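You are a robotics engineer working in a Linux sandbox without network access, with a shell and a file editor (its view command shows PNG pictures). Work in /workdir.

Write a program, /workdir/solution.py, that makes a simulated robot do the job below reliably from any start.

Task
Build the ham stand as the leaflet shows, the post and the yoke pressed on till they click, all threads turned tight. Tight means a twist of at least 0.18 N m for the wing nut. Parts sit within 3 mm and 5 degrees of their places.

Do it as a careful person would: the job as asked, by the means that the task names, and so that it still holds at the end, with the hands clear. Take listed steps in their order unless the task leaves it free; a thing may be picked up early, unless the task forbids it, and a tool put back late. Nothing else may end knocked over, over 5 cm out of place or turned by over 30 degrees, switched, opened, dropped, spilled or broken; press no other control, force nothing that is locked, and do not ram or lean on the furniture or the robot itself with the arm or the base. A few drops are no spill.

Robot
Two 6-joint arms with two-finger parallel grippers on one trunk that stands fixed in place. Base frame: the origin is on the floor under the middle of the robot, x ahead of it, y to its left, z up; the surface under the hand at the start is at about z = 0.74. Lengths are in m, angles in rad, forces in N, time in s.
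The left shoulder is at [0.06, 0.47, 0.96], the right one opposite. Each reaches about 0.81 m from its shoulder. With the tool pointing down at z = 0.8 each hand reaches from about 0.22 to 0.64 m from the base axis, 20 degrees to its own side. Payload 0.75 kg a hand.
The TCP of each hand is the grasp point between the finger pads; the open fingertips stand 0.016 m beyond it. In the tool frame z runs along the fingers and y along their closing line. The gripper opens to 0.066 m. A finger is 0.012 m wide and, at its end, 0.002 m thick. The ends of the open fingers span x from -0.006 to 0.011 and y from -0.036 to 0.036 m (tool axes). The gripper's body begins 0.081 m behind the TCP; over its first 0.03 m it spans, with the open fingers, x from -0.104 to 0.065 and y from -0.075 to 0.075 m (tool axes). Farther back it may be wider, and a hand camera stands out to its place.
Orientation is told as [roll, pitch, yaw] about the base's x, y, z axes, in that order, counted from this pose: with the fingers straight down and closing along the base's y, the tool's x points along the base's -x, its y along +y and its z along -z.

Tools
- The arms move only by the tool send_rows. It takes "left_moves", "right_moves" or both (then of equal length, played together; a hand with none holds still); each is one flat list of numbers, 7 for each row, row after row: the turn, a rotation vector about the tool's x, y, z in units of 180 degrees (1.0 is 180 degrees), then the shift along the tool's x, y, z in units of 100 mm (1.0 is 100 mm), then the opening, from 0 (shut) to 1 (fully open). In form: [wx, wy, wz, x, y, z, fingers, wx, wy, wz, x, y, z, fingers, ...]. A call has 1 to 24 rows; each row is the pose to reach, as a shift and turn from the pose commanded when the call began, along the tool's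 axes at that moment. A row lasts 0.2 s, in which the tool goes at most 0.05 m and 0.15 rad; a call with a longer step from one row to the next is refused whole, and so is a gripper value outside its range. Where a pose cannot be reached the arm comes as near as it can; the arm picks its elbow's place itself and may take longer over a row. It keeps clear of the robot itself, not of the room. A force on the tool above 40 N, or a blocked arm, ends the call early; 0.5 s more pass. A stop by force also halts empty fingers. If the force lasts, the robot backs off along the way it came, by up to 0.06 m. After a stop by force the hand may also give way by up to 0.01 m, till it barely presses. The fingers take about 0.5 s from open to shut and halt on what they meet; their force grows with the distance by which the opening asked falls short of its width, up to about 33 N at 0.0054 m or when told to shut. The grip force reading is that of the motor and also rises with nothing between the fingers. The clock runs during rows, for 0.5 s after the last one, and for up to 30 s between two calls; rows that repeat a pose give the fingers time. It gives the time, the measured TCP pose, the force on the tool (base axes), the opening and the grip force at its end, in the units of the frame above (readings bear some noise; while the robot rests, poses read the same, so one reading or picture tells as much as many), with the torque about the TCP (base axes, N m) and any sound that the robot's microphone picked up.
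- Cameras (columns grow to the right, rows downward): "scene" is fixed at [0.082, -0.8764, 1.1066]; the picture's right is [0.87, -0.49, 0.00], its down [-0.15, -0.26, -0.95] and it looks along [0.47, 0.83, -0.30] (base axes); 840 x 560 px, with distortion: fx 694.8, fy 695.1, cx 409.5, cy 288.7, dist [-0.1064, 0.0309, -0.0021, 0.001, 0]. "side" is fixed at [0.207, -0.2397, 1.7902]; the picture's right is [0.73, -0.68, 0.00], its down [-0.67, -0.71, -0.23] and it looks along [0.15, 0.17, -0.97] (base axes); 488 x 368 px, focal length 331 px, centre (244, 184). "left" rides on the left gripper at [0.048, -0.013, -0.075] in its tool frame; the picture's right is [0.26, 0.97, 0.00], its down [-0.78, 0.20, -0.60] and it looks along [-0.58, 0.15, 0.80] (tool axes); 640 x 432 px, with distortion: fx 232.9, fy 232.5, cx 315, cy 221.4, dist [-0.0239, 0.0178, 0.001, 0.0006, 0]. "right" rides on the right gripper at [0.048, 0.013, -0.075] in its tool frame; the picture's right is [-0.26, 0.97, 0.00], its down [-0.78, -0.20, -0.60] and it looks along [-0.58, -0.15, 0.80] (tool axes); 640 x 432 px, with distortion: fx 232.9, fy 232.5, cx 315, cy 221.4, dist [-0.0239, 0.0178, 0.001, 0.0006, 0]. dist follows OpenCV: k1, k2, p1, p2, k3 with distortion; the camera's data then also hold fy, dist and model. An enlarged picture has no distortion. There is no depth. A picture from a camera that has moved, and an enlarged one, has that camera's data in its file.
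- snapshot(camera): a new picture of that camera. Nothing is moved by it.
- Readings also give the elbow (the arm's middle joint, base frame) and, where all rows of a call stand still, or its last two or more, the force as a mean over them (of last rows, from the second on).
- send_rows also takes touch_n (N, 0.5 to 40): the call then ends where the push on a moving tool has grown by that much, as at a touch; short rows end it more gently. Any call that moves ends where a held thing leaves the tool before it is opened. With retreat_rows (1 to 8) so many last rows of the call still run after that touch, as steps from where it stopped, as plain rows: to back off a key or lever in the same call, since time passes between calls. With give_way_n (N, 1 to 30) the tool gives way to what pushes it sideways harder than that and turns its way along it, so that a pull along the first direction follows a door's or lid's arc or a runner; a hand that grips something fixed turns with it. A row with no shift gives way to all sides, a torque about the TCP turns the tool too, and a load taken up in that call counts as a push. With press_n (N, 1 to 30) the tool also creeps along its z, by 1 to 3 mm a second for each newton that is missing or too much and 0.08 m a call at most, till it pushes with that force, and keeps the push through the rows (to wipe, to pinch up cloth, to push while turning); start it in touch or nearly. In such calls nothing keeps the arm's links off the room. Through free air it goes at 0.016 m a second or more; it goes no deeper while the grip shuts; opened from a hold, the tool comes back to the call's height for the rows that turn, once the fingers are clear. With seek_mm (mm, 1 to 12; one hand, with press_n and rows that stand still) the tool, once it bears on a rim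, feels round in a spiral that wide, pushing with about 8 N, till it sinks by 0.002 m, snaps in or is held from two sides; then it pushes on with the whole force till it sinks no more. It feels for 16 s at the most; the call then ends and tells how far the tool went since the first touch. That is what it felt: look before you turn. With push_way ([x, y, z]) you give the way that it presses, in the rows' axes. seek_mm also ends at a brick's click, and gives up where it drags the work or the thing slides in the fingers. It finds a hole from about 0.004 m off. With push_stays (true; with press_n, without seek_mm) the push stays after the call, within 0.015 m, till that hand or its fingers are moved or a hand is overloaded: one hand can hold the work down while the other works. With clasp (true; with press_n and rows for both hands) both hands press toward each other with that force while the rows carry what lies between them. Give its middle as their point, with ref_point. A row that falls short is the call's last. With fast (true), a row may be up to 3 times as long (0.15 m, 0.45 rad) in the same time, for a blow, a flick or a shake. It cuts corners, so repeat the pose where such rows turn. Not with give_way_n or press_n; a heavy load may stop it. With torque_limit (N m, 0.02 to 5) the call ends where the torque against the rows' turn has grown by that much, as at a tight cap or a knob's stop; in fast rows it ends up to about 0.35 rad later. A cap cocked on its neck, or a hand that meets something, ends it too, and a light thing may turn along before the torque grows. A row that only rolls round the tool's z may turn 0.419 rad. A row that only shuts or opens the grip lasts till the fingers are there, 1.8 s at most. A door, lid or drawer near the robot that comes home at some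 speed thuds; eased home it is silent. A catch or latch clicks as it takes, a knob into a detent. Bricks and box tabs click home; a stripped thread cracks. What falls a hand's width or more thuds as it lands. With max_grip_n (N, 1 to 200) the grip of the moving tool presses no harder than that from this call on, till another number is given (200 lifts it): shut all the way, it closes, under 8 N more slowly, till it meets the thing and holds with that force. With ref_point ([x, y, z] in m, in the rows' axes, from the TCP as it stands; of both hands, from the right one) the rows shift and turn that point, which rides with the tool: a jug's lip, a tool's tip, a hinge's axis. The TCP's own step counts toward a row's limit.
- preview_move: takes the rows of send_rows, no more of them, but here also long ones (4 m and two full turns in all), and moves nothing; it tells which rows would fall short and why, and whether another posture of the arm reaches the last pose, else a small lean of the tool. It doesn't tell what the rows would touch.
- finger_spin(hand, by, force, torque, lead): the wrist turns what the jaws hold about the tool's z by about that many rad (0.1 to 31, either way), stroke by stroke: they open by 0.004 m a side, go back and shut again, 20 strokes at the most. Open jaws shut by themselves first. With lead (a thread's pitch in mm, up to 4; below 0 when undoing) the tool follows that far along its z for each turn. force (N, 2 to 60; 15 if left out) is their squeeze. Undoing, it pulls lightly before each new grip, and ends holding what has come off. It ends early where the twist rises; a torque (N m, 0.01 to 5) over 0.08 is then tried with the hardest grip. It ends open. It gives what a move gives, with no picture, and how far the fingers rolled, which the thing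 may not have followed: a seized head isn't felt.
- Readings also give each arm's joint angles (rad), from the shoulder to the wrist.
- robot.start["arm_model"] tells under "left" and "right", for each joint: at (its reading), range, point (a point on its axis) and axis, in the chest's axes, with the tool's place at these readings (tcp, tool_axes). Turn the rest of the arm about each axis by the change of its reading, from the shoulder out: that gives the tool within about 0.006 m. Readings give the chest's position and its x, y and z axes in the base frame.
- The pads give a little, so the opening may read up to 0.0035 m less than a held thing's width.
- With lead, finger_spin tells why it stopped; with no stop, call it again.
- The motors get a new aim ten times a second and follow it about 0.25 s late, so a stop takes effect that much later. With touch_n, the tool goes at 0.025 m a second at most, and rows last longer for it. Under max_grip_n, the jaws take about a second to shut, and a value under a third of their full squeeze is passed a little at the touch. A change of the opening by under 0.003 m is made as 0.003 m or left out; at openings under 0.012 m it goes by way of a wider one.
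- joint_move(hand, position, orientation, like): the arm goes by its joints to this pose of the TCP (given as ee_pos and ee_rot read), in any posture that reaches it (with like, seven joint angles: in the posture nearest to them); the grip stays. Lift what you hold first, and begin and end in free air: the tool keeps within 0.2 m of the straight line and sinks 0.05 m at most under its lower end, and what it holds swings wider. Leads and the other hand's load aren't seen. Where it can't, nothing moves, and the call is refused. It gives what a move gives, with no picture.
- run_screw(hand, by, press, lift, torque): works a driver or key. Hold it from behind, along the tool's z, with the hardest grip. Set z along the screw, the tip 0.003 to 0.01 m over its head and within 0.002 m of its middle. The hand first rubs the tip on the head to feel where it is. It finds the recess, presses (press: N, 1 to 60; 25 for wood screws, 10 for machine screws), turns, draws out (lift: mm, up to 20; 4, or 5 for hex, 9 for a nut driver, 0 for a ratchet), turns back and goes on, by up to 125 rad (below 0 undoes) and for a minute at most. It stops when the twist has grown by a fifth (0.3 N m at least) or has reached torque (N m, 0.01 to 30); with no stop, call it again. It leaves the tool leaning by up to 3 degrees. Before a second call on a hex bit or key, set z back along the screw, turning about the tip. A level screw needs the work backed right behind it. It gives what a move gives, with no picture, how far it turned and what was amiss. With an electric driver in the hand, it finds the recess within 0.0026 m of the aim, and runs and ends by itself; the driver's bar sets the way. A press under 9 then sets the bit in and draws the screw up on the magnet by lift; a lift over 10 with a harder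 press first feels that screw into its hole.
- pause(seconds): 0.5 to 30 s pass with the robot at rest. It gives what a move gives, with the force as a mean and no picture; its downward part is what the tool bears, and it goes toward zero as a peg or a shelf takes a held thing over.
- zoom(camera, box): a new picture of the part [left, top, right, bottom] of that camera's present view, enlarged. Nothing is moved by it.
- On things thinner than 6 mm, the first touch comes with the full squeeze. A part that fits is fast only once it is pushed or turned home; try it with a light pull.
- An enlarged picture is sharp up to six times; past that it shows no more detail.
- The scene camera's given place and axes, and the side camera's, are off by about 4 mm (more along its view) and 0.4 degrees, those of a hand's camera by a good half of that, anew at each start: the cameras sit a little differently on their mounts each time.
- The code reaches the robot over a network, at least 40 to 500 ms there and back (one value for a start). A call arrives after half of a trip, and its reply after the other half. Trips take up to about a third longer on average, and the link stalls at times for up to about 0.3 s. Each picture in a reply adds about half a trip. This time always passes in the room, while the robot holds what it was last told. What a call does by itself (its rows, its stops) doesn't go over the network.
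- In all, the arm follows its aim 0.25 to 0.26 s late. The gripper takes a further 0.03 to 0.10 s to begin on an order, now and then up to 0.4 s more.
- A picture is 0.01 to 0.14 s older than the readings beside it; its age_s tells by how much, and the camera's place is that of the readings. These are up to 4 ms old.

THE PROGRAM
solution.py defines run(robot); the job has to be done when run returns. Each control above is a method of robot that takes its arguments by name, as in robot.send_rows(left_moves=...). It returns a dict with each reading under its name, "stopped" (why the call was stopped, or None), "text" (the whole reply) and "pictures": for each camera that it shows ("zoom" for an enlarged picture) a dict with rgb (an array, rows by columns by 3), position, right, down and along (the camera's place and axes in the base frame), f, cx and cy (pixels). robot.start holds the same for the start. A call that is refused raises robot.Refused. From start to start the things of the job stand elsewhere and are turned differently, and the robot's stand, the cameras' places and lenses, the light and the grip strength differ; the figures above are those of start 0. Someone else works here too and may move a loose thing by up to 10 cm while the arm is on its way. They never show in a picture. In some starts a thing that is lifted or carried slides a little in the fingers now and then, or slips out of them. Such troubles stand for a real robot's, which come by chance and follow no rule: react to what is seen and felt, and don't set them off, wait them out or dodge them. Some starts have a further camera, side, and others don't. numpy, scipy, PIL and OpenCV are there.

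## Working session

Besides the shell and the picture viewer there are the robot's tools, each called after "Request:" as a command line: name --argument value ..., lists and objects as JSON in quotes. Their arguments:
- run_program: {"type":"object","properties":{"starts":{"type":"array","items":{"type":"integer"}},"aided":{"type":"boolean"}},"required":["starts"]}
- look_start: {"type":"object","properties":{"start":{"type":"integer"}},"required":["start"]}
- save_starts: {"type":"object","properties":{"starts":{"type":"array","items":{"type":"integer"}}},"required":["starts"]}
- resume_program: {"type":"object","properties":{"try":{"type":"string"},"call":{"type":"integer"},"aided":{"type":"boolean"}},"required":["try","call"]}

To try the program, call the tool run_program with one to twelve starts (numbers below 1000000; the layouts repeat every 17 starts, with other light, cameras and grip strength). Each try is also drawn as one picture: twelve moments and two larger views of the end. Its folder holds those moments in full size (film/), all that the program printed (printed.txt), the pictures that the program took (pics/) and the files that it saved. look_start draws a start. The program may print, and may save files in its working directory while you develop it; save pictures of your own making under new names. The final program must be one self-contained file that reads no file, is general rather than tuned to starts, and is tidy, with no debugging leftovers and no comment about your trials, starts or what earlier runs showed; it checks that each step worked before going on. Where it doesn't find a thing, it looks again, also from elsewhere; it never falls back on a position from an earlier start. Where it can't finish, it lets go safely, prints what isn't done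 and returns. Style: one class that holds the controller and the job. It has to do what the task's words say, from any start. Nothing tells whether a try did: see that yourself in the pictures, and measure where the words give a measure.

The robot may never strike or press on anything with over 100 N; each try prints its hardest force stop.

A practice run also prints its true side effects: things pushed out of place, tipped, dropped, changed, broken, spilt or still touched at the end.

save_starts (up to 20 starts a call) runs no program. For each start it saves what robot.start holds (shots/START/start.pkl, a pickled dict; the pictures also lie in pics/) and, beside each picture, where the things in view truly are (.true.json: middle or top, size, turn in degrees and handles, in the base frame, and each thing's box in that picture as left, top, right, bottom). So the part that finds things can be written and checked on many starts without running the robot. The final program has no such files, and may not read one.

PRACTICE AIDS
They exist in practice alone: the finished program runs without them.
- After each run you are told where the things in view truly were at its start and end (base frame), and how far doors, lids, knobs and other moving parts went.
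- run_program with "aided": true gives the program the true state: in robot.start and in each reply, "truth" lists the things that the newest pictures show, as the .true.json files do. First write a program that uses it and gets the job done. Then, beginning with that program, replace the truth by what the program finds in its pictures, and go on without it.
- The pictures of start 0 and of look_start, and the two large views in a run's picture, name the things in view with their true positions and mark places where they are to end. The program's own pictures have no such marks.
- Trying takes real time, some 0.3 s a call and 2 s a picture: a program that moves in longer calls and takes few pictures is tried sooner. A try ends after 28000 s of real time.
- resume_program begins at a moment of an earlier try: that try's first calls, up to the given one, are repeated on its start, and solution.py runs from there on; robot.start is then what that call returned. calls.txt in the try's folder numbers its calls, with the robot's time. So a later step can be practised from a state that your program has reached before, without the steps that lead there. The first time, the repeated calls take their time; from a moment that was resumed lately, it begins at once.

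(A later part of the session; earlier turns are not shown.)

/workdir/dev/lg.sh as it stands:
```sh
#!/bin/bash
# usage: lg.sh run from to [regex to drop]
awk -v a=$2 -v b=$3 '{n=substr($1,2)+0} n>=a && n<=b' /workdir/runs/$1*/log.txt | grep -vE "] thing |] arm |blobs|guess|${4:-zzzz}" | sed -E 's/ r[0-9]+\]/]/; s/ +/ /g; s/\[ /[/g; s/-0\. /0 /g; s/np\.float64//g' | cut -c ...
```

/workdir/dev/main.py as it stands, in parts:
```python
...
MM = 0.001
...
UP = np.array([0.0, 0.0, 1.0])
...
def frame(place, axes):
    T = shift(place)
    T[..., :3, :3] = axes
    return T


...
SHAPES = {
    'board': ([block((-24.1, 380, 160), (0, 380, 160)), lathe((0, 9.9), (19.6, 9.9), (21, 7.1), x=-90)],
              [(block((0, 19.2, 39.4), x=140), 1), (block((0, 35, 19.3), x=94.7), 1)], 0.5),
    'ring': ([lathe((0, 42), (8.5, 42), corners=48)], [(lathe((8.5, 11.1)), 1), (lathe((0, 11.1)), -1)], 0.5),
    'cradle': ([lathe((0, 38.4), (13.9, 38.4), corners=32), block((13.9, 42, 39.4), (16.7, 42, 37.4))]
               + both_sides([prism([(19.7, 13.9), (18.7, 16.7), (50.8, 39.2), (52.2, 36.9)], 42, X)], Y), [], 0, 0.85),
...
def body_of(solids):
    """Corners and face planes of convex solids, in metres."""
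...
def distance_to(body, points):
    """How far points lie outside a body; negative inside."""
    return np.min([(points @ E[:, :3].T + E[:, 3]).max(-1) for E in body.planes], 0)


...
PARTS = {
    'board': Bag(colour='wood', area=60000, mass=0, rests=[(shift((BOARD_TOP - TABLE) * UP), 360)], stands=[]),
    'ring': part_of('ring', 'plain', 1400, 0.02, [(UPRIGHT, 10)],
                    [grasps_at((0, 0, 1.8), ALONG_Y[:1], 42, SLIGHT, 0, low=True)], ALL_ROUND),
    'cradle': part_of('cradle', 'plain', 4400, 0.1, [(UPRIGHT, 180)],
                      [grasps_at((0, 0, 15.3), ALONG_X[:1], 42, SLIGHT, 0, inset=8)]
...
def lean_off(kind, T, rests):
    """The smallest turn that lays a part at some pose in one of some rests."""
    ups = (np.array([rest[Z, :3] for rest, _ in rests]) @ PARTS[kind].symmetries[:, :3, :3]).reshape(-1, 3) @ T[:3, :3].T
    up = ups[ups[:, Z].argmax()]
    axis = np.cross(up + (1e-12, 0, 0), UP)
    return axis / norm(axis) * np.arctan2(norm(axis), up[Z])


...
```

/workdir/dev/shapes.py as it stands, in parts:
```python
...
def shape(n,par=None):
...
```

```bash
cd /workdir; cat dev/sheet.py; for a in "196 326 345" "198 148 175" "203 416 450"; do set -- $a; echo == $1; bash dev/lg.sh 042_start$1 $2 $3 'follow|trim|set_fingers|v[0-9]+ (left|right) (board|post|brace|bar|cradle)' 120 | head -24; done
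```

```text
import sys,cv2,glob,numpy as np
run=glob.glob('/workdir/runs/'+sys.argv[1]+'*')[0]; cols=int(sys.argv[2]); W=int(sys.argv[3]); ims=[]
for a in sys.argv[4:]:
    lo,hi=(list(map(int,a.split('-')))*2)[:2]
    for k in range(lo,hi+1):
        im=cv2.imread(f'{run}/v{k:03d}.jpg') if glob.glob(f'{run}/v{k:03d}.jpg') else None
        if im is not None: ims.append(cv2.resize(im,(W,W*27//40),interpolation=cv2.INTER_AREA))
ims+=[0*ims[0]]*(-len(ims)%cols)
cv2.imwrite('/workdir/pics/a.png',np.vstack([np.hstack(ims[k:k+cols]) for k in range(0,len(ims),cols)]))
== 196
[326 607s] TROUBLE a move was stopped: left the tool [('step', 2152), ('mount', 2081), ('carry', 2042), ('insert', 1855)
[331 613s] > find yoke
[333 613s] v332 right nut 0.80 n 18 d [0 -0.1 -0.5 0 0 0 ] m2 2 
[333 613s] v332 right nut 0.92 n 25 d [0.1 -0.1 0.1 0. 0 0 ] m2 0 
[333 613s] > scan yoke right
[335 613s] v335 right yoke 0.67 0.67 n 453 d [0 0 -0.1 0. 0. 0 ] m2 0 
[335 613s] adopt v335 yoke 0.68 [470. -71. 784.] up [1. 0. -0.]
[338 633s] v338 left yoke 0.66 0.67 n 85 d [-0.2 -0.3 0. 0. 0. 0.1] m2 1 
[338 633s] v338 left nut 0.81 n 40 d [0.1 -0.1 -0.3 0 0. -0.1] m2 2 
[339 633s] v339 left yoke 0.66 0.66 n 494 d [0 0 0 0. 0 -0.1] m2 0 
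[339 633s] TROUBLE no grasp takes the yoke to where it is needed [('step', 2152), ('mount', 2081), ('carry', 2047)]
[341 639s] > find yoke
[343 639s] v342 left nut 0.87 n 40 d [-0.1 0 -0.1 0 0. 0 ] m2 3 
[343 639s] > scan yoke left
== 198
[148 280s] TROUBLE a move was stopped: left the tool [('step', 2152), ('mount', 2081), ('carry', 2042), ('insert', 1855)
[153 286s] > find ring
[155 286s] v154 left yoke 0.69 0.70 n 65 d [0.3 -0.1 0.8 -0.1 0 0. ] m2 2 
[155 286s] v154 left nut 0.85 n 99 d [0.2 -0.3 -0.2 0. 0 0. ] m2 2 
[155 286s] > scan ring left
[161 299s] v159 left yoke 0.85 n 125 d [0.3 0.1 0. 0 0 0. ] m2 0 
[161 299s] v159 left nut 0.90 n 35 d [-0.1 0 0 0. 0. 0. ] m2 1 
[161 299s] v159 left nut 0.80 n 33 d [0.1 0 0 0. 0 0. ] m2 1 
[161 299s] > scan ring left
[167 313s] v166 left yoke 0.77 n 138 d [-0.2 -0.1 0.3 0 0. 0 ] m2 0 
[167 313s] v166 left nut 1.01 n 45 d [0 -0.1 -0.1 0 0 0 ] m2 1 
[167 313s] > scan ring left
[174 326s] v172 left nut 0.78 n 44 d [-0.1 -0.1 0.1 0 0. 0 ] m2 1 
[174 326s] v172 left nut 0.97 n 34 d [0 0. 0. 0 0. 0.] m2 1 
[174 326s] > scan ring left
== 203
[416 807s] TROUBLE a move was stopped: left the tool [('step', 2152), ('mount', 2081), ('carry', 2042), ('set_down', 173
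[421 814s] > find nut
[424 814s] v422 left nut 0.89 n 26 d [0.2 -0.3 -0.2 0 0 -0.2] m2 2 
[424 814s] > scan nut left
[426 814s] v426 left nut 1.00 n 172 d [0 0 0.2 0.1 0.1 -0.1] m2 0 
[426 814s] adopt v426 nut 1.00 LEAN [406. 150. 775.] up [0.39 0.92 0.01]
[428 829s] v428 left nut 0.84 n 23 d [-0.3 -0.6 2.3 0.1 0.4 0. ] m2 1 
[428 829s] v428 left nut 1.01 n 29 d [0.3 0 0.2 0. 0 0 ] m2 1 
[429 829s] v429 left nut 0.85 n 171 d [0.1 0.3 -0.7 0 -0.2 -0.1] m2 1 
[429 829s] to_tip_over True
[429 829s] > pick nut left g43 seat 0 goal [0.34 0.26 0.74] lean 27
[431 839s] v431 left nut 0.97 n 212 d [-0.6 -1. 1.1 -0.1 -0.1 -0.1] m2 2 
[433 842s] v433 left nut 0.96 n 196 d [-0.2 -0.1 0.1 0 0 0 ] m2 0 
[435 845s] v435 left nut 0.96 n 189 d [-0.2 0.2 -0.1 0. -0.1 0. ] m2 1 
[436 847s] TROUBLE the fingers missed the nut [('step', 2152), ('mount', 2081), ('carry', 2041), ('pick', 1707)]
[437 847s] !! joint_move stopped (left hand): the held thing left the tool; the commanded pose is now the measured one {
[441 855s] > pick nut left g99 seat 0 goal [0.52 0.26 0.74] lean 36
[444 867s] v444 left nut 0.16 0.20 n 197 d [-5. -3.5 0.3 0 0.1 0.7] REJ 
[444 867s] TROUBLE the nut is not where it was [('step', 2152), ('mount', 2081), ('carry', 2041), ('pick', 1704), ('reac
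[446 870s] > find nut
[447 870s] v447 left nut 0.89 n 87 d [0. 0. 0 0. 0 0.] m2 1 
[447 870s] > scan nut left
[450 870s] v450 left nut 0.97 n 128 d [0 0 -0.1 0. 0 0. ] m2 1 
[450 870s] adopt v450 nut 0.97 [420. 133. 779.] up [0. 0. -1.]
```

```bash
cd /workdir; cat > dev/mix.py <<'E'
import sys,cv2,glob,numpy as np
cols=int(sys.argv[1]); W=int(sys.argv[2]); ims=[]
for a in sys.argv[3:]:
    run,ks=a.split(':')
    for k in ks.split(','):
        f=glob.glob(f'/workdir/runs/{run}*/v{int(k):03d}.jpg')
        if f: ims.append(cv2.resize(cv2.imread(f[0]),(W,W*27//40),interpolation=cv2.INTER_AREA))
ims+=[0*ims[0]]*(-len(ims)%cols)
cv2.imwrite('/workdir/pics/a.png',np.vstack([np.hstack(ims[k:k+cols]) for k in range(0,len(ims),cols)]))
E
bash dev/lg.sh 042_start207 845 870 'follow|trim|v[0-9]+ (left|right) (board|post|brace|bar|cradle)' 140 | head -30;  bash dev/lg.sh 042_start205 440 470 'follow|trim|v[0-9]+ (left|right) (board|post|brace|bar|cradle)' 140 | head -30; grep -E "adopt|TROUBLE|> (pick|drag)" runs/042_start198/log.txt | sed -n '8,40p' | cut -c1-110; python3 dev/mix.py 3 430 042_start196:335,339 042_start198:154 042_start203:426,435,450 042_start207:862,869 042_start205:457
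```

```text
[846 1644s] set_fingers left ask 51.4 gap 52.0 F 0.1
[847 1647s] > find nut
[849 1647s] > scan nut left
[851 1647s] v851 left nut 0.73 n 179 d [0. 0 0.1 0 0. 0 ] m2 0 
[851 1647s] adopt v851 nut 0.74 LEAN [536. 220. 749.] up [-0.38 0.92 0.02]
[853 1659s] v853 left nut 0.83 n 24 d [2.1 0.8 1.8 0.3 -0.5 -0.1] m2 5 
[854 1659s] v854 left nut 0.44 0.85 n 169 d [0. -1.1 -1. 0.3 -0.1 -0.2] m2 1 MOVED
[854 1659s] > pick nut left g97 seat 0 goal [0.54 0.2 0.74] lean 36
[856 1668s] v856 left nut 0.88 n 207 d [-0.6 0 -0.2 -0.1 0.7 0.1] m2 0 
[858 1671s] v858 left nut 0.84 n 198 d [-0.8 0 -0.2 0 0.1 0 ] m2 1 
[860 1674s] v860 left nut 0.90 n 193 d [0 0.1 -0.4 -0.1 0.1 0. ] m2 1 
[862 1676s] v862 left nut 0.93 n 192 d [0 -0.1 -0.1 -0.1 0.1 0. ] m2 0 
[863 1678s] set_fingers left ask 0.0 gap 0.0 F 21.8
[863 1678s] TROUBLE the fingers missed the nut [('step', 2152), ('mount', 2081), ('carry', 2041), ('pick', 1707)]
[866 1681s] set_fingers left ask 51.4 gap 51.6 F 0.0
[868 1685s] > pick nut left g97 seat 0 goal [0.54 0.2 0.74] lean 36
[870 1691s] v870 left nut 0.12 0.17 n 206 d [-0.5 -0.5 0. 0. 0. 1.7] REJ 
[870 1691s] TROUBLE the nut is not where it was [('step', 2152), ('mount', 2081), ('carry', 2041), ('pick', 1704), ('reach', 1671), ('confir
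[441 766s] set_fingers right ask 32.0 gap 32.0 F 0.0
[442 769s] > find nut
[444 769s] v443 right nut 0.86 n 57 d [-0.2 -0.4 -0.2 -0.1 0 0. ] m2 2 
[444 769s] > scan nut right
[447 769s] v447 right nut 0.84 n 204 d [-0.1 0.1 -0.3 0. 0 0.2] m2 0 
[447 769s] adopt v447 nut 0.85 LEAN [270. 47. 741.] up [0.39 0.92 -0.05]
[449 783s] v449 right nut 1.19 n 32 d [1.5 -2.8 3.4 0.8 -1.1 -0.6] m2 13 
[449 783s] v449 right nut 0.91 n 31 d [-0.2 0.1 0 0 0. 0. ] m2 1 
[450 783s] v450 right nut 0.70 0.93 n 142 d [0.4 -0.3 -0.3 -4.8 2.4 -1.5] m2 3 MOVED
[450 783s] to_tip_over True
[450 783s] > pick nut right g40 seat 0 goal [0.3 0.04 0.74] lean 39
[453 794s] v453 right nut 0.88 n 207 d [-2. -0.9 3.1 2.1 -1.5 0.3] m2 4 
[455 796s] v455 right nut 0.85 n 204 d [-0.7 -0.3 0.1 0.1 0.1 0.1] m2 1 
[457 799s] v457 right nut 0.90 n 206 d [0.4 0.5 0.9 0.2 -0.1 -0.1] m2 2 
[458 799s] !! send_rows None {'heard': 'thud'} heard: thud
[458 800s] set_fingers right ask 0.0 gap 0.0 F 21.5
[458 800s] TROUBLE the fingers missed the nut [('step', 2152), ('mount', 2081), ('carry', 2041), ('pick', 1707)]
[462 804s] set_fingers right ask 51.4 gap 51.9 F 0.1
[463 807s] to_tip_over True
[463 807s] > pick nut right g43 seat 0 goal [0.3 0.08 0.74] lean 30
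[465 812s] v465 right nut 0.10 0.08 n 217 d [-1.9 1.9 0.5 0.1 0. -0.5] REJ 
[465 812s] TROUBLE the nut is not where it was [('step', 2152), ('mount', 2081), ('carry', 2041), ('pick', 1704), ('reach', 1671), ('confirm
[467 814s] > find nut
[468 814s] v468 right nut 0.69 0.63 n 63 d [0. 0.1 -0.6 0 -0.1 0.3] m2 1 
[468 814s] > scan nut right
[18 19s r53]   adopt v18 bar 0.93  [ 351. -227.  747.] up [-0.  0.  1.]
[21 25s r62]   adopt v21 yoke 0.80  [ 556. -210.  756.] up [ 1. -0.  0.]
[51 78s r153] > pick post left g22 seat 0 goal [0.41 0.29 0.75] lean 10
[64 110s r177] TROUBLE a move was stopped: left the tool [('step', 2151), ('bring_board_near', 2062), ('park',
[79 133s r258]   adopt v79 post 0.75 LEAN [404. 166. 773.] up [ 1.    0.01 -0.03]
[82 145s r289] > pick brace left g52 seat 0 goal [0.41 0.29 0.75] lean 0
[133 246s r407] > pick ring left g6 seat 1 goal [0.43 0.11 0.77] lean 10
[148 280s r435] TROUBLE a move was stopped: left the tool [('step', 2152), ('mount', 2081), ('carry', 2042), (
[186 354s r584]   adopt v186 post 0.62  [271. 172. 754.] up [ 1.  0. -0.]
[229 452s r753]   adopt v229 ring 0.61  [413. 213. 744.] up [-0.  0.  1.]
[255 493s r793] TROUBLE the ring is nowhere to be seen [('step', 2143), ('find', 2028)]
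[367 761s r1268]   adopt v367 ring 0.72 LEAN [674.  13. 753.] up [ 0.33 -0.62  0.71]
[369 761s r1291] TROUBLE no grasp takes the ring to where it is needed [('step', 2152), ('mount', 2081), ('car
[411 887s r1445]   adopt v411 ring 0.73 LEAN [671.  22. 753.] up [-0.56 -0.21  0.8 ]
[422 914s r1478] TROUBLE no grasp takes the ring to where it is needed [('step', 2152), ('mount', 2081), ('car
[428 930s r1498]   adopt v428 ring 0.81 LEAN [452. 558. 755.] up [ 0.59 -0.05  0.81]
[460 1004s r1597]   adopt v460 ring 0.70 LEAN [662. -41. 756.] up [0.56 0.22 0.8 ]
[464 1025s r1625] TROUBLE no grasp takes the ring to where it is needed [('step', 2152), ('mount', 2081), ('ca
[500 1135s r1761]   adopt v500 ring 0.71 LEAN [669.  28. 755.] up [-0.56 -0.21  0.8 ]
[510 1165s r1813] TROUBLE no grasp takes the ring to where it is needed [('step', 2152), ('mount', 2081), ('ca
```

View /workdir/pics/a.png

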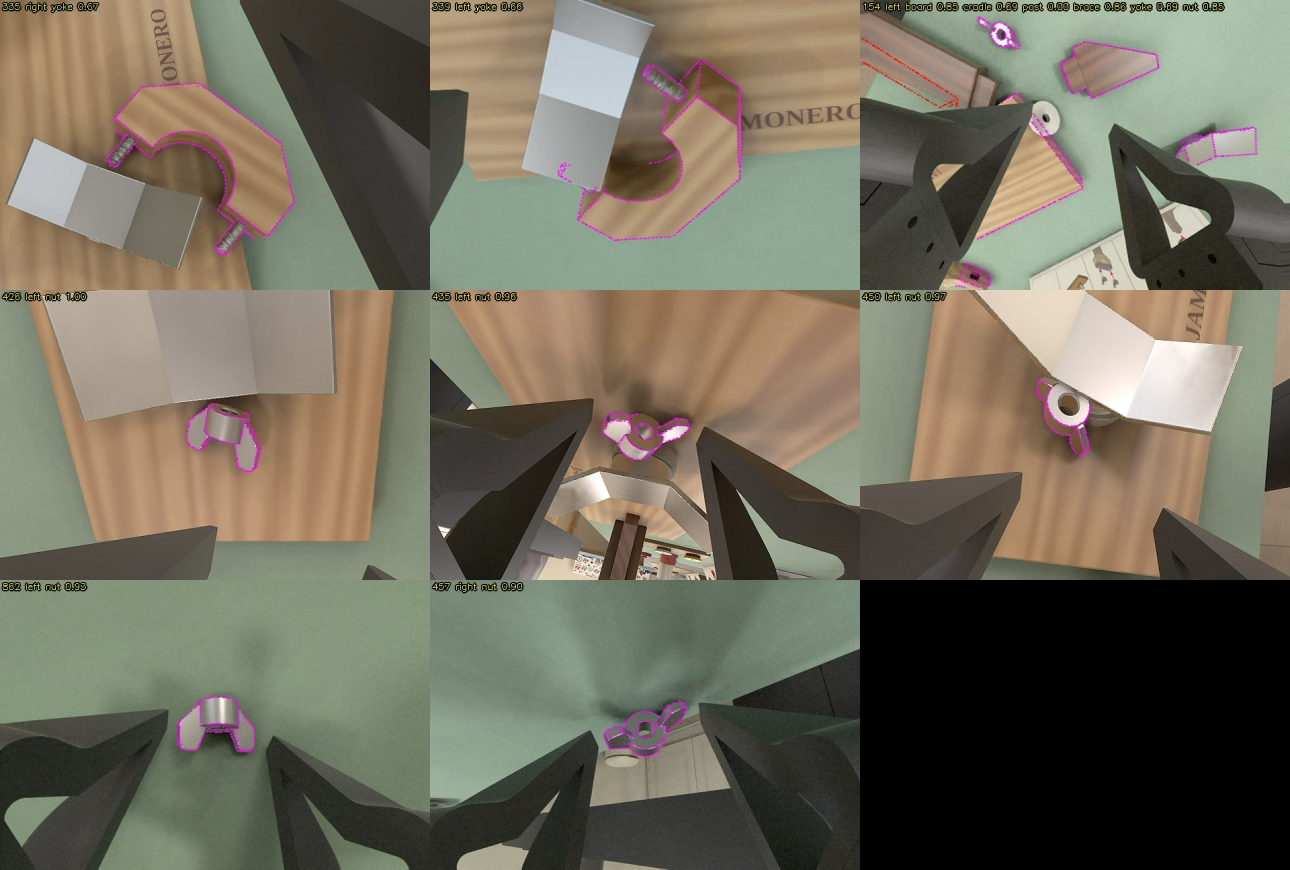

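```bash
cd /workdir; cat src/b_parts.py
```

```text
# ---------------------------------------------------------------- the parts and how they can be held

BOARD_TOP = TABLE + 28 * MM
PIN, MORTISE = np.array([-90.0, 0, 0]), np.array([140.0, 0, 0])
UPRIGHT, X_UP, Y_UP, Y_DOWN = np.eye(4), turn(Y, -np.pi / 2), turn(X, np.pi / 2), turn(X, -np.pi / 2)
ALONG_Y, ALONG_X, ALL_ROUND = (turn(Z, np.radians(a)) for a in ([0, 180], [90, 270], np.arange(0, 360, 15)))
FINGERTIP = 17.5
FINGER_END = np.array([3.7, 0, FINGERTIP])
PALM_BODY, FOREARM_BODY = body_of(PALM), body_of(FOREARM)
FINGER_SKIN, PALM_SKIN, FOREARM_SKIN = skin_of(finger_solids(0), 7), skin_of(PALM, 18), skin_of(FOREARM, 40)
HAND_SKIN = np.r_[FINGER_SKIN, PALM_SKIN]
HAND_SPREAD = np.r_[np.sign(FINGER_SKIN) * [0, 0.5, 0], 0 * PALM_SKIN]
HAND_MARGIN = 0.7 * MM + 0.06 * (FINGERTIP * MM - HAND_SKIN[:, 2]).clip(0, 0.15)


def hand_points(gaps):
    return HAND_SKIN + HAND_SPREAD * np.asarray(gaps)[..., None, None]


def resting(kind, *turns):
    """Poses of a part on a level face at height nought, each with the degrees after which its outline repeats."""
    corners = np.concatenate(SHAPES[kind][0]) * MM
    return [(raised(R, -apply(R, corners)[:, 2].min()), period) for R, period in turns]


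def grasps_at(point, closings, width, leans, best=None, cost=0.0, inset=5.0, aside=3.7, low=False, play=12, rolls=(0,)):
    """Grasps of a point, leaning about the closing line; leans above nought put the camera on top.

    'best' is the lean for seating the part, if the grasp serves for that. The point lies 'inset' behind the
    fingertips; with 'low' it gives the height of their lowest corner instead. 'rolls' tilt the closing line.
    """
    grasps = []
    for closing, lean, roll in itertools.product(closings, leans, rolls):
        R = closing @ DOWN @ turn(Y, np.radians(lean)) @ turn(X, np.radians(roll))
        opening = min(FULL_OPENING / MM, width + play)
        centre = np.add(point, low * abs(R[2, :3]) @ (inset, opening / 2, inset) * UP)
        T = shift(centre * MM) @ R @ shift(np.array([-aside, 0, inset - FINGERTIP]) * MM)
        grasps.append(Bag(T=T, width=width * MM, opening=opening * MM, cost=cost, rolled=roll != 0,
                          seating=np.inf if best is None else ((lean - best) / 45) ** 2))
    return grasps


def far_grasps_at(point, closings, width, leans=(-20, 0, 20), **more):
    """Rolled grasps, which reach some centimetres farther; they only serve to fetch a part."""
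    return grasps_at(point, closings, width, leans, cost=3, rolls=(-15, 15), **more)


def usable(grasps, solids, margin=2 * MM):
    """Those grasps, as arrays, at which the hand gets to the part and touches it with the fingertips only."""
    body, kept = body_of(solids), []
    for g in grasps:
        tests = [(backed(g.T, back), g.opening, margin) for back in (0, 0.015, 0.035)] + [(g.T, g.width + 4 * MM * g.rolled, -1.2 * MM)]
        for T, gap, least in tests:
            points = apply(T, hand_points(gap))
            points = points[norm(points - body.centre, axis=1) < body.radius + margin]
            if len(points) and distance_to(body, points).min() < least:
                break
        else:
            kept.append(g)
    return Bag(**{key: np.array([vars(g)[key] for g in kept]) for key in vars(kept[0])})


def part_of(kind, colour, area, mass, rests, grasps, symmetries=ALONG_Y, stands=(), falls=(), tips=()):
    """Colour, area seen from above, mass, ways to lie and to be held.

    It can be stood for a moment in its 'stands', may land in its 'falls' and tips into a rest from its 'tips'.
    """
    stands, falls, tips = ([(R, 360) for R in turns] for turns in (stands, falls, tips))
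    return Bag(colour=colour, area=area, mass=mass, rests=resting(kind, *rests), stands=resting(kind, *stands),
               falls=resting(kind, *falls), tips=resting(kind, *tips), symmetries=symmetries,
               grasps=usable(sum(grasps, []), SHAPES[kind][0]), skin=skin_of(SHAPES[kind][0], 9))


def turns(axis, *degrees):
    return list(turn(axis, np.radians(degrees)))


SLIGHT, ANY = range(-50, 41, 10), range(-140, 141, 10)
LYING, OVERTURNED = (-110, -90, -70, 70, 90, 110), (-150, -135, -120, -100, 100, 120, 135, 150)
PARTS = {
    'board': Bag(colour='wood', area=60000, mass=0, rests=[(shift((BOARD_TOP - TABLE) * UP), 360)], stands=[]),
    'ring': part_of('ring', 'plain', 1400, 0.02, [(UPRIGHT, 10)],
                    [grasps_at((0, 0, 1.8), ALONG_Y[:1], 42, SLIGHT, 0, low=True)], ALL_ROUND),
    'cradle': part_of('cradle', 'plain', 4400, 0.1, [(UPRIGHT, 180)],
                      [grasps_at((0, 0, 15.3), ALONG_X[:1], 42, SLIGHT, 0, inset=8)]
                      + [grasps_at((0, y, 28), ALONG_X[:1], 42, SLIGHT, None, 3, 8) for y in (-37, 37)]
                      + [far_grasps_at((0, 0, 13), ALONG_X[:1], 42, inset=8),
                         grasps_at((0, 0, 15.3), ALONG_X[:1], 42, OVERTURNED, None, 4),
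                         grasps_at((10, 0, 8.3), [Y_UP], 16.7, (70, 90, 110), None, 4)],
                      falls=[X_UP, *turns(X, 180)], tips=turns(X, 85) + turns(Y, -50)),
    'post': part_of('post', 'dark', 8500, 0.17, [(X_UP, 360)],
                    [grasps_at((0, 0, z), ALONG_Y[:1], 50, ANY, None, cost, 7) for z, cost in ((70, 0.1), (45, 0.5))]
                    + [grasps_at((0, 0, z), ALONG_Y[:1], 50, range(55, 81, 5), 70, cost, 8)
                       for z, cost in ((60, 0.1), (75, 0), (90, 0.1), (110, 0.5))]
                    + [far_grasps_at((0, 0, 70), ALONG_Y[:1], 50, LYING, inset=2, play=16),
                       grasps_at((0, 12, 70), ALONG_X[:1], 28, range(50, 131, 20), None, 4),
                       grasps_at((0, -12, 70), ALONG_X[:1], 28, range(-130, -49, 20), None, 4)],
                    falls=[Y_UP, UPRIGHT], tips=[R @ Y_UP for R in turns(Y, -38, 38)]),
    'brace': part_of('brace', 'dark', 4000, 0.06, [(Y_UP, 360), (Y_DOWN, 360)],
                     [grasps_at((0, 0, 7), ALONG_X, 56, ANY), grasps_at((-3, 0, -10), ALONG_X, 34.4, ANY, None, 3),
                      far_grasps_at((-3, 0, -10), ALONG_X, 34.4, LYING, inset=0)]
                     + [grasps_at((x, 0, z), ALONG_Y, 18, range(-50, 61, 10), 35, cost, 8)
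                        for x, z, cost in ((2, 30, 0.1), (8, 45, 0), (14, 60, 0.2))]
                     + [grasps_at((x, 0, z), ALONG_Y, 18, leans, None, 4)
                        for x, z, leans in ((12, 14, OVERTURNED), (-6, 16, LYING))],
                     UPRIGHT[None], [UPRIGHT], turns(Y, 90, -123),
                     [R @ S for R in turns(X, -35, 35) for S in turns(Y, 90, -123)]),
    'yoke': part_of('yoke', 'wood', 4000, 0.1, [(X_UP, 360), (UPRIGHT, 180)],
                    [grasps_at((0, y, 41), ALONG_Y[:1], 29.5, ANY, None, 0.3, play=22) for y in (-41.2, 41.2)]
                    + [grasps_at((0, y, 41), ALONG_Y[:1], 29.5, range(50, 76, 5), 62, 0.3, play=22) for y in (-41.2, 41.2)]
                    + [grasps_at((0, 0, 13), ALONG_X[:1], 32, SLIGHT, 0, 0, 7),
                       grasps_at((10, 0, 11.9), [Y_UP], 24, ANY, None, 1, play=16)]
                    + [far_grasps_at((0, y, 41), ALONG_Y[:1], 29.5, LYING, play=22) for y in (-41.2, 41.2)]),
    'bar': part_of('bar', 'plain', 3000, 0.05, [(UPRIGHT, 180)],
                   [grasps_at((0, y, 2.5), ALONG_X[:1], 26, SLIGHT, 0, abs(y) / 40, low=True) for y in (-22, 0, 22)]
                   + [grasps_at((0, y, 2.5), ALONG_X[:1], 26, SLIGHT, None, 3, low=True) for y in (-45, 45)]
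                   + [far_grasps_at((0, y, 1.6), ALONG_X[:1], 26, low=True) for y in (-30, 0, 30)]
                   + [grasps_at((6, y, 7), [Y_UP, Y_DOWN], 14, range(50, 131, 20), None, 4) for y in (-20, 20)],
                   falls=[X_UP], tips=turns(Y, -54, -126)),
    'nut': part_of('nut', 'plain', 500, 0.03, [(UPRIGHT, 180)],
                   [grasps_at((0, 0, 2.2), ALONG_Y[:1], 20, SLIGHT, None, 0.1, low=True),
                    grasps_at((0, 0, 2.2), turn(Z, np.radians([-25, 25])), 20, SLIGHT, None, 3, low=True),
                    grasps_at((0, 0, 13), ALONG_X[:1], 39.4, SLIGHT, None, 4),
                    grasps_at((0, 0, 15), ALONG_X[:1], 39.4, [*range(50, 141, 10), *range(-140, -49, 10)], None, 5, 2,
                              rolls=(-20, 0, 20)),
                    far_grasps_at((0, 0, 1.6), ALONG_Y[:1], 20, low=True),
                    grasps_at((0, 0, 2.2), ALONG_Y[:1], 20, [0], 0, aside=1, low=True)],
                   falls=turns(X, 90, 126, 180), tips=turns(X, 30)),
}

# The board is slid by its pin and by the wall between its end and the outer mortise.
END_OF_BOARD = ([box(span, (-80, 80), (-26, 0)) for span in ((60, 130.5), (149.5, 190))]
                + both_sides([box((130, 150), (19.5, 80), (-26, 0))], Y))
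HANDLES = [usable(grasps_at(PIN + (0, 0, 6), ALL_ROUND, 9.9, SLIGHT, low=True, play=22), SHAPES['board'][0]),
           usable(sum((grasps_at((169.8, y, -11), ALONG_X, 40.5, range(-50, 51, 10), cost=abs(y) / 40, low=True)
                       for y in (-8, -4, 0, 4, 8)), []), END_OF_BOARD, 3 * MM)]


def seat_of(kind, place, depth, play, sideways=0, fastening=None, holds=()):
    """Where a part goes on the board, how far it slides on, how loosely it sits and how far aside it comes down.

    A part that has to click or to be screwed tight has 'holds', the poses of the hand for that.
    """
    return Bag(kind=kind, body=body_of(SHAPES[kind][0]), T=shift(place * MM), depth=depth * MM, play=spread(*play),
               fastening=fastening, sideways=np.array([-sideways * MM, 0, 0]), holds=np.array([hold.T for hold in holds]))


def presses_at(height):
    return grasps_at((0, 0, height), ALL_ROUND, 0, range(-20, 21, 10), inset=0)


FINGERTIPS_DOWN = np.array([g.T for g in grasps_at((0, 0, 0), ALL_ROUND, 0, range(-60, 51, 10), low=True, play=0)])
FIRM, SWIVELLING, ON_THREAD = (0.2, 0.15), (0.3, (0.2, 0.2, 1.5)), (0.25, (0.3, 0.3, 4))
HUB = grasps_at((0, 0, 4), ALONG_Y, 20, [0], inset=0, aside=0.5)
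SEATS = [seat_of('ring', PIN, 21, SWIVELLING),
         seat_of('cradle', PIN + (0, 0, 8.7), 12.3, SWIVELLING),
         seat_of('post', MORTISE, 19.4, FIRM, fastening='click', holds=presses_at(155)),
         seat_of('brace', MORTISE - (42.3, 0, 0), 19.2, (0.3, 0.7), sideways=10),
         seat_of('yoke', MORTISE + (0, 0, 140), 15, FIRM, fastening='click', holds=presses_at(23)),
         seat_of('bar', MORTISE + (0, 0, 190), 22.2, (0.4, (0.2, 0.2, 0.6)), sideways=28),
         seat_of('nut', MORTISE + (0, -42, 204), 8.2, ON_THREAD, fastening='thread', holds=HUB),
         seat_of('nut', MORTISE + (0, 42, 204), 8.2, ON_THREAD, fastening='thread', holds=HUB)]
PITCH, STARTED, ON_HUB, CLEAR_OF_WINGS = 1.25 * MM, 1.8 * MM, 18.5 * MM, 56 * MM
STROKE, TIGHT = np.pi / 2, 0.33


# ---------------------------------------------------------------- maps of the table

MAP_CORNER, MAP_SIZE, CELL = np.array([0.1, -0.72]), np.array([400, 720]), 2 * MM
LEVELS = TABLE + np.array([0, 12, 24, 40, 65, 100, 150, 220]) * MM
VOXELS = np.stack(np.meshgrid(*(MAP_CORNER[k] + CELL * np.arange(0.5, MAP_SIZE[k], 2) for k in (X, Y)), LEVELS,
                              indexing='ij'), -1).astype(np.float32)
NOWHERE = np.zeros(MAP_SIZE, np.uint8)


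def cells_of(points):
    index = np.rint((points[..., :2] - MAP_CORNER) / CELL).astype(int).clip(0, MAP_SIZE - 1)
    return index[..., 0], index[..., 1]


def grown(heights, margin):
    return cv2.dilate(heights, cv2.getStructuringElement(cv2.MORPH_ELLIPSE, (2 * round(margin / CELL) + 1,) * 2))


def heights_of(*solids):
    """A map of the tops of convex solids on the table."""
    heights = np.full(MAP_SIZE, TABLE, np.float32)
    for V in sorted(solids, key=lambda V: V[:, 2].max()):
        cv2.fillConvexPoly(heights, cv2.convexHull(np.int32(np.c_[cells_of(V)[::-1]])), float(V[:, 2].max()))
    return heights


def footprint(*solids):
    return np.uint8(heights_of(*solids) > TABLE + MM)


def solids_at(body, T):
    return [apply(T, V) for V in body.solids]


def between(A, B, count):
    """Frames on the straight way from A to B, without A."""
    return np.array([nudge(A, offset(A, B) * k / count) for k in range(1, count + 1)])


def cheapest_visits(cost, stay, at_goal):
    """Pose, arm and grasp at both ends of each leg of the cheapest way from pose nought to a goal, in up to three legs."""
    ahead, layers, visits, here = np.where(at_goal, stay, np.inf), [], [], 0
    for _ in range(3):
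        onward = (cost + ahead[:, None, None]).min(0)
        layers.append((ahead, onward))
        ahead = np.where(at_goal, stay, (cost + onward).min((1, 2)) + stay)
    for ahead, onward in layers[::-1] if ahead[0] < np.inf else ():
        if not at_goal[here]:
            a, g = np.unravel_index((cost[here] + onward).argmin(), onward.shape)
            there = (cost[:, a, g] + ahead).argmin()
            visits, here = visits + [(here, a, g), (there, a, g)], there
    return visits


# ---------------------------------------------------------------- the search for a part that has fallen

def clues_in(view, colour, screens):
    """Where a picture has a colour, and how far it is to the next unexplained edge in each of eight directions."""
    explained, unseen = np.zeros((2, *view.size[::-1]), np.uint8)
    for body, T, margin in screens:
        if margin > 0:
            unseen |= silhouette(view, body, T)
        else:
            pixels = edge_points(view, body, T, [screen for screen in screens if screen[1] is not T], 1).pixels
            explained[tuple(np.rint(pixels).astype(int).T[::-1])] = 1
    silent, colour = cv2.dilate(explained | unseen, np.ones((5, 5))) > 0, colours_of(view)[colour]
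    level = cv2.blur(view.channels[..., 0], (7, 7))[..., None] + 25
    dx, dy = (cv2.Sobel(view.channels, cv2.CV_32F, *order) / level for order in ((1, 0), (0, 1)))
    edges = (cv2.Canny(np.int16(250 * dx), np.int16(250 * dy), 45, 80, L2gradient=True) > 0) & ~silent
    angle = np.arctan2(2 * (dx * dy).sum(2), (dx ** 2 - dy ** 2).sum(2)) / 2
    distance = np.array([cv2.distanceTransform(np.uint8(~edges | (abs(np.cos(angle - k * np.pi / 8)) > 0.35)),
                                               cv2.DIST_L2, 3) for k in range(8)])
    distance[:, silent] = np.nan
    near = cv2.dilate(np.uint8(colour & (distance.min(0) < 4)), np.ones((15, 15)))
    return Bag(view=view, distance=distance, colour=np.where(unseen, 0.7, colour), near=near)


def look_up(image, pixels, *layer):
    """An image's values at some pixels; not a number outside of it."""
    index = np.rint(pixels).astype(int)
    inside = index.clip(0, np.array(image.shape[:-3:-1]) - 1)
    return np.where((index == inside).all(-1), image[(*layer, inside[..., 1], inside[..., 0])], np.nan)


def ratings(clues, model, poses, tolerance):
    """How much of a model's edges meets the picture's at many poses, times the share of its body that has its colour."""
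    k = np.random.default_rng(0).permutation(len(model.points))[:250]
    inner = np.concatenate([0.5 * (V + V.mean(0))[::len(V) // 8 + 1] for V in model.solids])
    pixels, ahead, inner = (project(clues.view, apply(poses, points))[0]
                            for points in (model.points[k], model.points[k] + model.steps[k], inner))
    eyes, steps = apply(inv(poses), clues.view.T[None, :3, 3])[:, 0], ahead - pixels
    front_a, front_b = (eyes @ n[k].T > (model.points[k] * n[k]).sum(1) for n in (model.a, model.b))
    weight = norm(steps, axis=2) * np.where(front_a != front_b, 1, 0.5 * (front_a & model.crease[k]))
    direction = np.rint(np.arctan2(steps[..., 1], steps[..., 0]) * 8 / np.pi).astype(int) % 8
    reward = np.nan_to_num(np.exp(-0.5 * (look_up(clues.distance, pixels, direction) / tolerance) ** 2) - 0.3)
    return (weight * reward).sum(1).clip(0) * np.nan_to_num(look_up(clues.colour, inner), nan=0.5).mean(1)


def jiggled(poses, centre, deviations, random):
    """Poses, shifted and turned at random about a point of their own."""
    steps = random.normal(size=(len(poses), 6)) * deviations * random.random((len(poses), 1))
    middles = apply(poses, centre[None])[:, 0]
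    return frame(middles + steps[:, :3], Rotation.from_rotvec(steps[:, 3:]).as_matrix()) @ shift(-middles) @ poses


def strewn(clues, thing, heights, place, reach, random):
    """Random poses near a place and near some clue, level or leaning, on top of a map of heights or at its foot."""
    part, count = PARTS[thing.name], 400000
    spots = place + random.normal(size=(count, 3)) * reach * 0.1 ** random.random((count, 1))
    caps = random.choice([BOARD_TOP + 0.003, np.inf], count)
    spots[:, Z] = np.minimum(heights[cells_of(spots)], caps) + 0.01
    k = np.flatnonzero(look_up(clues.near, project(clues.view, spots)[0]) > 0)[:40000]
    rests = random.choice([T[:3, :3] for T, _ in part.rests + part.stands + part.falls], len(k))
    poses = turn(Z, random.uniform(0, 2 * np.pi, len(k))) @ frame(-rests @ thing.model.centre, rests)
    poses = jiggled(poses, thing.model.centre, spread(0, (30, 30, 0)) * (random.random((len(k), 1)) < 0.5), random)
    poses = shift(spots[k]) @ poses
    points = apply(poses, part.skin[::len(part.skin) // 50 + 1])
    poses[:, Z, 3] += (np.minimum(heights[cells_of(points)], caps[k, None]) - points[..., Z]).max(1)
    return poses


def likely_poses(clues, thing, heights, place, reach):
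    """Improves the best of many random poses by trial and error, fewer in each round. Gives the last few, best first."""
    model, random = thing.model, np.random.default_rng()
    poses = strewn(clues, thing, heights, place, reach, random)
    if len(poses) < 256:
        return []
    pixel = np.median(project(clues.view, poses[:, :3, 3])[1]) / clues.view.f
    tolerance = max(0.09 * model.radius, 2.5 * pixel)
    marks = np.concatenate([ratings(clues, model, some, tolerance / pixel) for some in np.array_split(poses, 20)])
    for count in (256, 128, 64, 32, 24, 16, 12, 12):
        poses = poses[np.argsort(-marks)[:count]]
        deviations = 2 * tolerance * np.r_[1, 1, 1, np.array([2, 2, 1]) / model.radius]
        trials = jiggled(np.tile(poses, (3000 // count, 1, 1)), model.centre, deviations, random)
        trials[:count], tolerance = poses, max(0.8 * tolerance, 1.5 * pixel)
        marks = ratings(clues, model, trials, tolerance / pixel).reshape(-1, count)
        poses, marks = trials.reshape(-1, count, 4, 4)[marks.argmax(0), np.arange(count)], marks.max(0)
    return list(poses[np.argsort(-marks)])


def lean_off(kind, T, rests):
    """The smallest turn that lays a part at some pose in one of some rests."""
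    ups = (np.array([rest[Z, :3] for rest, _ in rests]) @ PARTS[kind].symmetries[:, :3, :3]).reshape(-1, 3) @ T[:3, :3].T
    up = ups[ups[:, Z].argmax()]
    axis = np.cross(up + (1e-12, 0, 0), UP)
    return axis / norm(axis) * np.arctan2(norm(axis), up[Z])


def levelled(view, thing, T, heights):
    """The pose that looks most like a given one among those in which a part lies level on something."""
    part, centre = PARTS[thing.name], thing.model.centre
    R = Rotation.from_rotvec(lean_off(thing.name, T, part.rests + part.stands + part.falls)).as_matrix() @ T[:3, :3]
    middle, height = apply(T, centre), -((thing.model.corners - centre) @ R[Z]).min()
    level = min(TABLE, BOARD_TOP, heights[cells_of(middle)], key=lambda level: abs(middle[Z] - height - level))
    return frame(point_at(view, project(view, middle)[0], level + height) - R @ centre, R)
```

```bash
cd /workdir; grep -n "nut" -A6 src/a_geometry.py | head -50; grep -n "def finger_solids" -B12 -A16 src/a_geometry.py
```

```text
1:"""Builds the ham stand: ring, cradle, post, brace, yoke, bar and two wing nuts, in the leaflet's order.
2-
3-The parts are found by their colour and outline and measured by fitting their edges in the pictures. One Kalman filter
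4-holds the poses of all parts and cameras together with the arms' errors, so every picture also calibrates the robot.
5-A planner picks arm and grasp for each part, with stops on the way where a part has to change hands or be stood up.
6-Lengths are in metres, except in the tables of shapes and grasps, which are in millimetres.
7-"""
--
221:    'nut': ([lathe((0, 20), (12.1, 20), corners=32)]
222-            + both_sides([prism([(9.8, 1.2), (19.7, 11), (19.7, 20.4), (17.5, 23), (11.6, 23), (6.6, 12.1)], 3.9, Y)], X),
223-            [(lathe((12.1, 9)), 1)], 0.5, 0.75),
224-}
225-
226-
227-def body_of(solids):
183-def both_sides(solids, axis):
184-    return [V * np.where(np.arange(3) == axis, s, 1) for s in (-1, 1) for V in solids]
185-
186-
187-def yoke_solids():
188-    angles = np.linspace(0, np.pi / 2, 7)
189-    trough = np.c_[27 * np.sin(angles), 50 - 27 * np.cos(angles)]
190-    outside = [[(0, 0), (15, 0)], [(15, 0), (30, 0)], [(30, 0)], [(30, 0), (56, 24)], [(56, 24)], [(56, 24), (56, 50)]]
191-    half = [prism(np.r_[trough[k:k + 2], outside[k]], 32, X) for k in range(6)]
192-    return both_sides(half + [lathe((50, 7.9), (71.2, 7.9), (72.2, 5.9), y=42, corners=20)], Y)
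193-
194-
195:def finger_solids(gap):
196-    blade = np.r_[box((-1.3, 8.6), (0.37, 2.1), (17.5,)), box((20.1,), (4.65, 23.6), (-36.6,)),
197-                  box((-22.8, 20.1), (5.8, 23.9), (-51.4,))]
198-    knuckle = lathe((4.5, 17), (25.4, 17), x=21, y=-50.6, corners=12)[:, [0, 2, 1]]
199-    return both_sides([V + [0, gap / MM / 2, 0] for V in (blade, knuckle, box((-22, 20), (5.8, 24.5), (-85, -51)))], Y)
200-
201-
202-PALM = [box((-24, 22), (-75, 75), (-96, -68)), box((-25, 36), (-45, 45), (-135, -92)),
203-        box((-28, 28), (-30, 30), (-225, -135)), box((38, 66), (-32, 32), (-94, -66)),
204-        prism([(-62, -150), (-30, -120), (-94, -81), (-122, -112), (-100, -135)], 76, Y)]
205-FOREARM = [box((-30, 30), (-30, 30), (-20, 320))]
206-
207-# Solids, rims of holes (with the way they open), the radius of the edges and, for mirroring metal, how well they show.
208-SHAPES = {
209-    'board': ([block((-24.1, 380, 160), (0, 380, 160)), lathe((0, 9.9), (19.6, 9.9), (21, 7.1), x=-90)],
210-              [(block((0, 19.2, 39.4), x=140), 1), (block((0, 35, 19.3), x=94.7), 1)], 0.5),
211-    'ring': ([lathe((0, 42), (8.5, 42), corners=48)], [(lathe((8.5, 11.1)), 1), (lathe((0, 11.1)), -1)], 0.5),
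```

```bash
cd /workdir; cat > dev/z5.py <<'E'
from main import *
from scipy.spatial import ConvexHull
np.set_printoptions(suppress=True,precision=2,linewidth=150)
for kind in list(PARTS)[1:]:
    solids=SHAPES[kind][0]; V=np.concatenate(solids); rng=np.random.default_rng(0)
    P=rng.uniform(V.min(0),V.max(0),(60000,3)); ins=distance_to(body_of(solids),P*MM)<0
    if kind=='nut': ins&=norm(P[:,:2],axis=1)>4
    com=P[ins].mean(0)
    U=rng.normal(size=(1500,3)); U/=norm(U,axis=1)[:,None]
    h=lambda U:-((V-com)@np.moveaxis(U,-1,0).reshape(3,-1)).min(0).reshape(U.shape[:-1])
    for s in np.geomspace(.06,.001,300):
        C=U[:,None]+rng.normal(size=(len(U),6,3))*s*np.r_[0,[1]*5][:,None]; C/=norm(C,axis=2)[...,None]; U=C[np.arange(len(U)),h(C).argmin(1)]
    out=[]
    for u in U:
        for o in out:
            if (abs(u)[:2]-abs(o[0])[:2]).__abs__().max()<.08 and abs(u[2]-o[0][2])<.08: o[1]+=1; break
        else: out.append([u,1])
    p=PARTS[kind]
    print(kind,com,[(u.round(2).tolist(),round(n/15),int(np.degrees(norm(lean_off(kind,frame(np.zeros(3),Rotation.align_vectors([UP],[u])[0].as_matrix()),p.rests+p.stands+p.falls))))) for u,n in sorted(out,key=lambda o:-o[1]) if n>15])
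E
cd dev; python3 z5.py; cd ..; grep -n "passed its limit" runs/042_start202/log.txt | cut -c1-60;
```

```text
ring [ 0.07 -0.08  4.24] [([0.0, -0.0, 1.0], 40, 0), ([0.0, -0.0, -1.0], 40, 179), ([-0.32, -0.95, -0.0], 2, 90), ([0.56, -0.83, 0.0], 2, 89), ([1.0, -0.07, 0.0], 2, 89), ([0.9, -0.44, -0.0], 2, 90), ([0.66, -0.75, -0.0], 2, 90), ([0.07, 1.0, 0.0], 2, 89), ([0.19, 0.98, -0.0], 2, 90), ([-0.95, -0.32, -0.0], 1, 90), ([0.83, 0.56, 0.0], 1, 89), ([-0.44, 0.9, 0.0], 1, 89), ([0.75, 0.66, -0.0], 1, 90), ([-0.98, 0.2, 0.0], 1, 89)]
cradle [-0.03 -0.13 14.3 ] [([0.0, 0.0, 1.0], 42, 0), ([-0.99, 0.0, 0.13], 37, 7), ([0.0, -0.0, -1.0], 21, 0)]
post [ 0.06 -0.15 66.71] [([1.0, -0.0, -0.0], 66, 0), ([0.0, 1.0, -0.0], 32, 0)]
brace [ 4.71 -0.05 24.74] [([0.0, 1.0, -0.0], 75, 0), ([0.84, 0.0, -0.54], 13, 0), ([-1.0, -0.0, 0.0], 11, 0), ([-0.0, 0.0, 1.0], 2, 0)]
yoke [ 0.06 -0.1  24.32] [([-1.0, -0.0, 0.0], 72, 0), ([-0.0, -0.0, 1.0], 27, 0)]
bar [ 0.05 -0.25  6.98] [([0.0, 0.0, -1.0], 33, 89), ([-0.0, 0.0, 1.0], 32, 0), ([1.0, 0.0, 0.0], 30, 0), ([0.0, -1.0, 0.0], 1, 89)]
nut [ 0.06 -0.05  8.54] [([0.29, 0.96, -0.0], 39, 16), ([0.0, -0.0, 1.0], 26, 0), ([0.0, 0.8, -0.59], 21, 0), ([-0.1, -1.0, -0.0], 8, 5), ([0.0, 0.0, -1.0], 3, 0), ([0.42, -0.91, -0.0], 3, 24)]
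882:[508 855s r1151]   !! send_rows stopped in row 6 (right 
883:[508 857s r1151] TROUBLE a push was stopped: stopped in 
```

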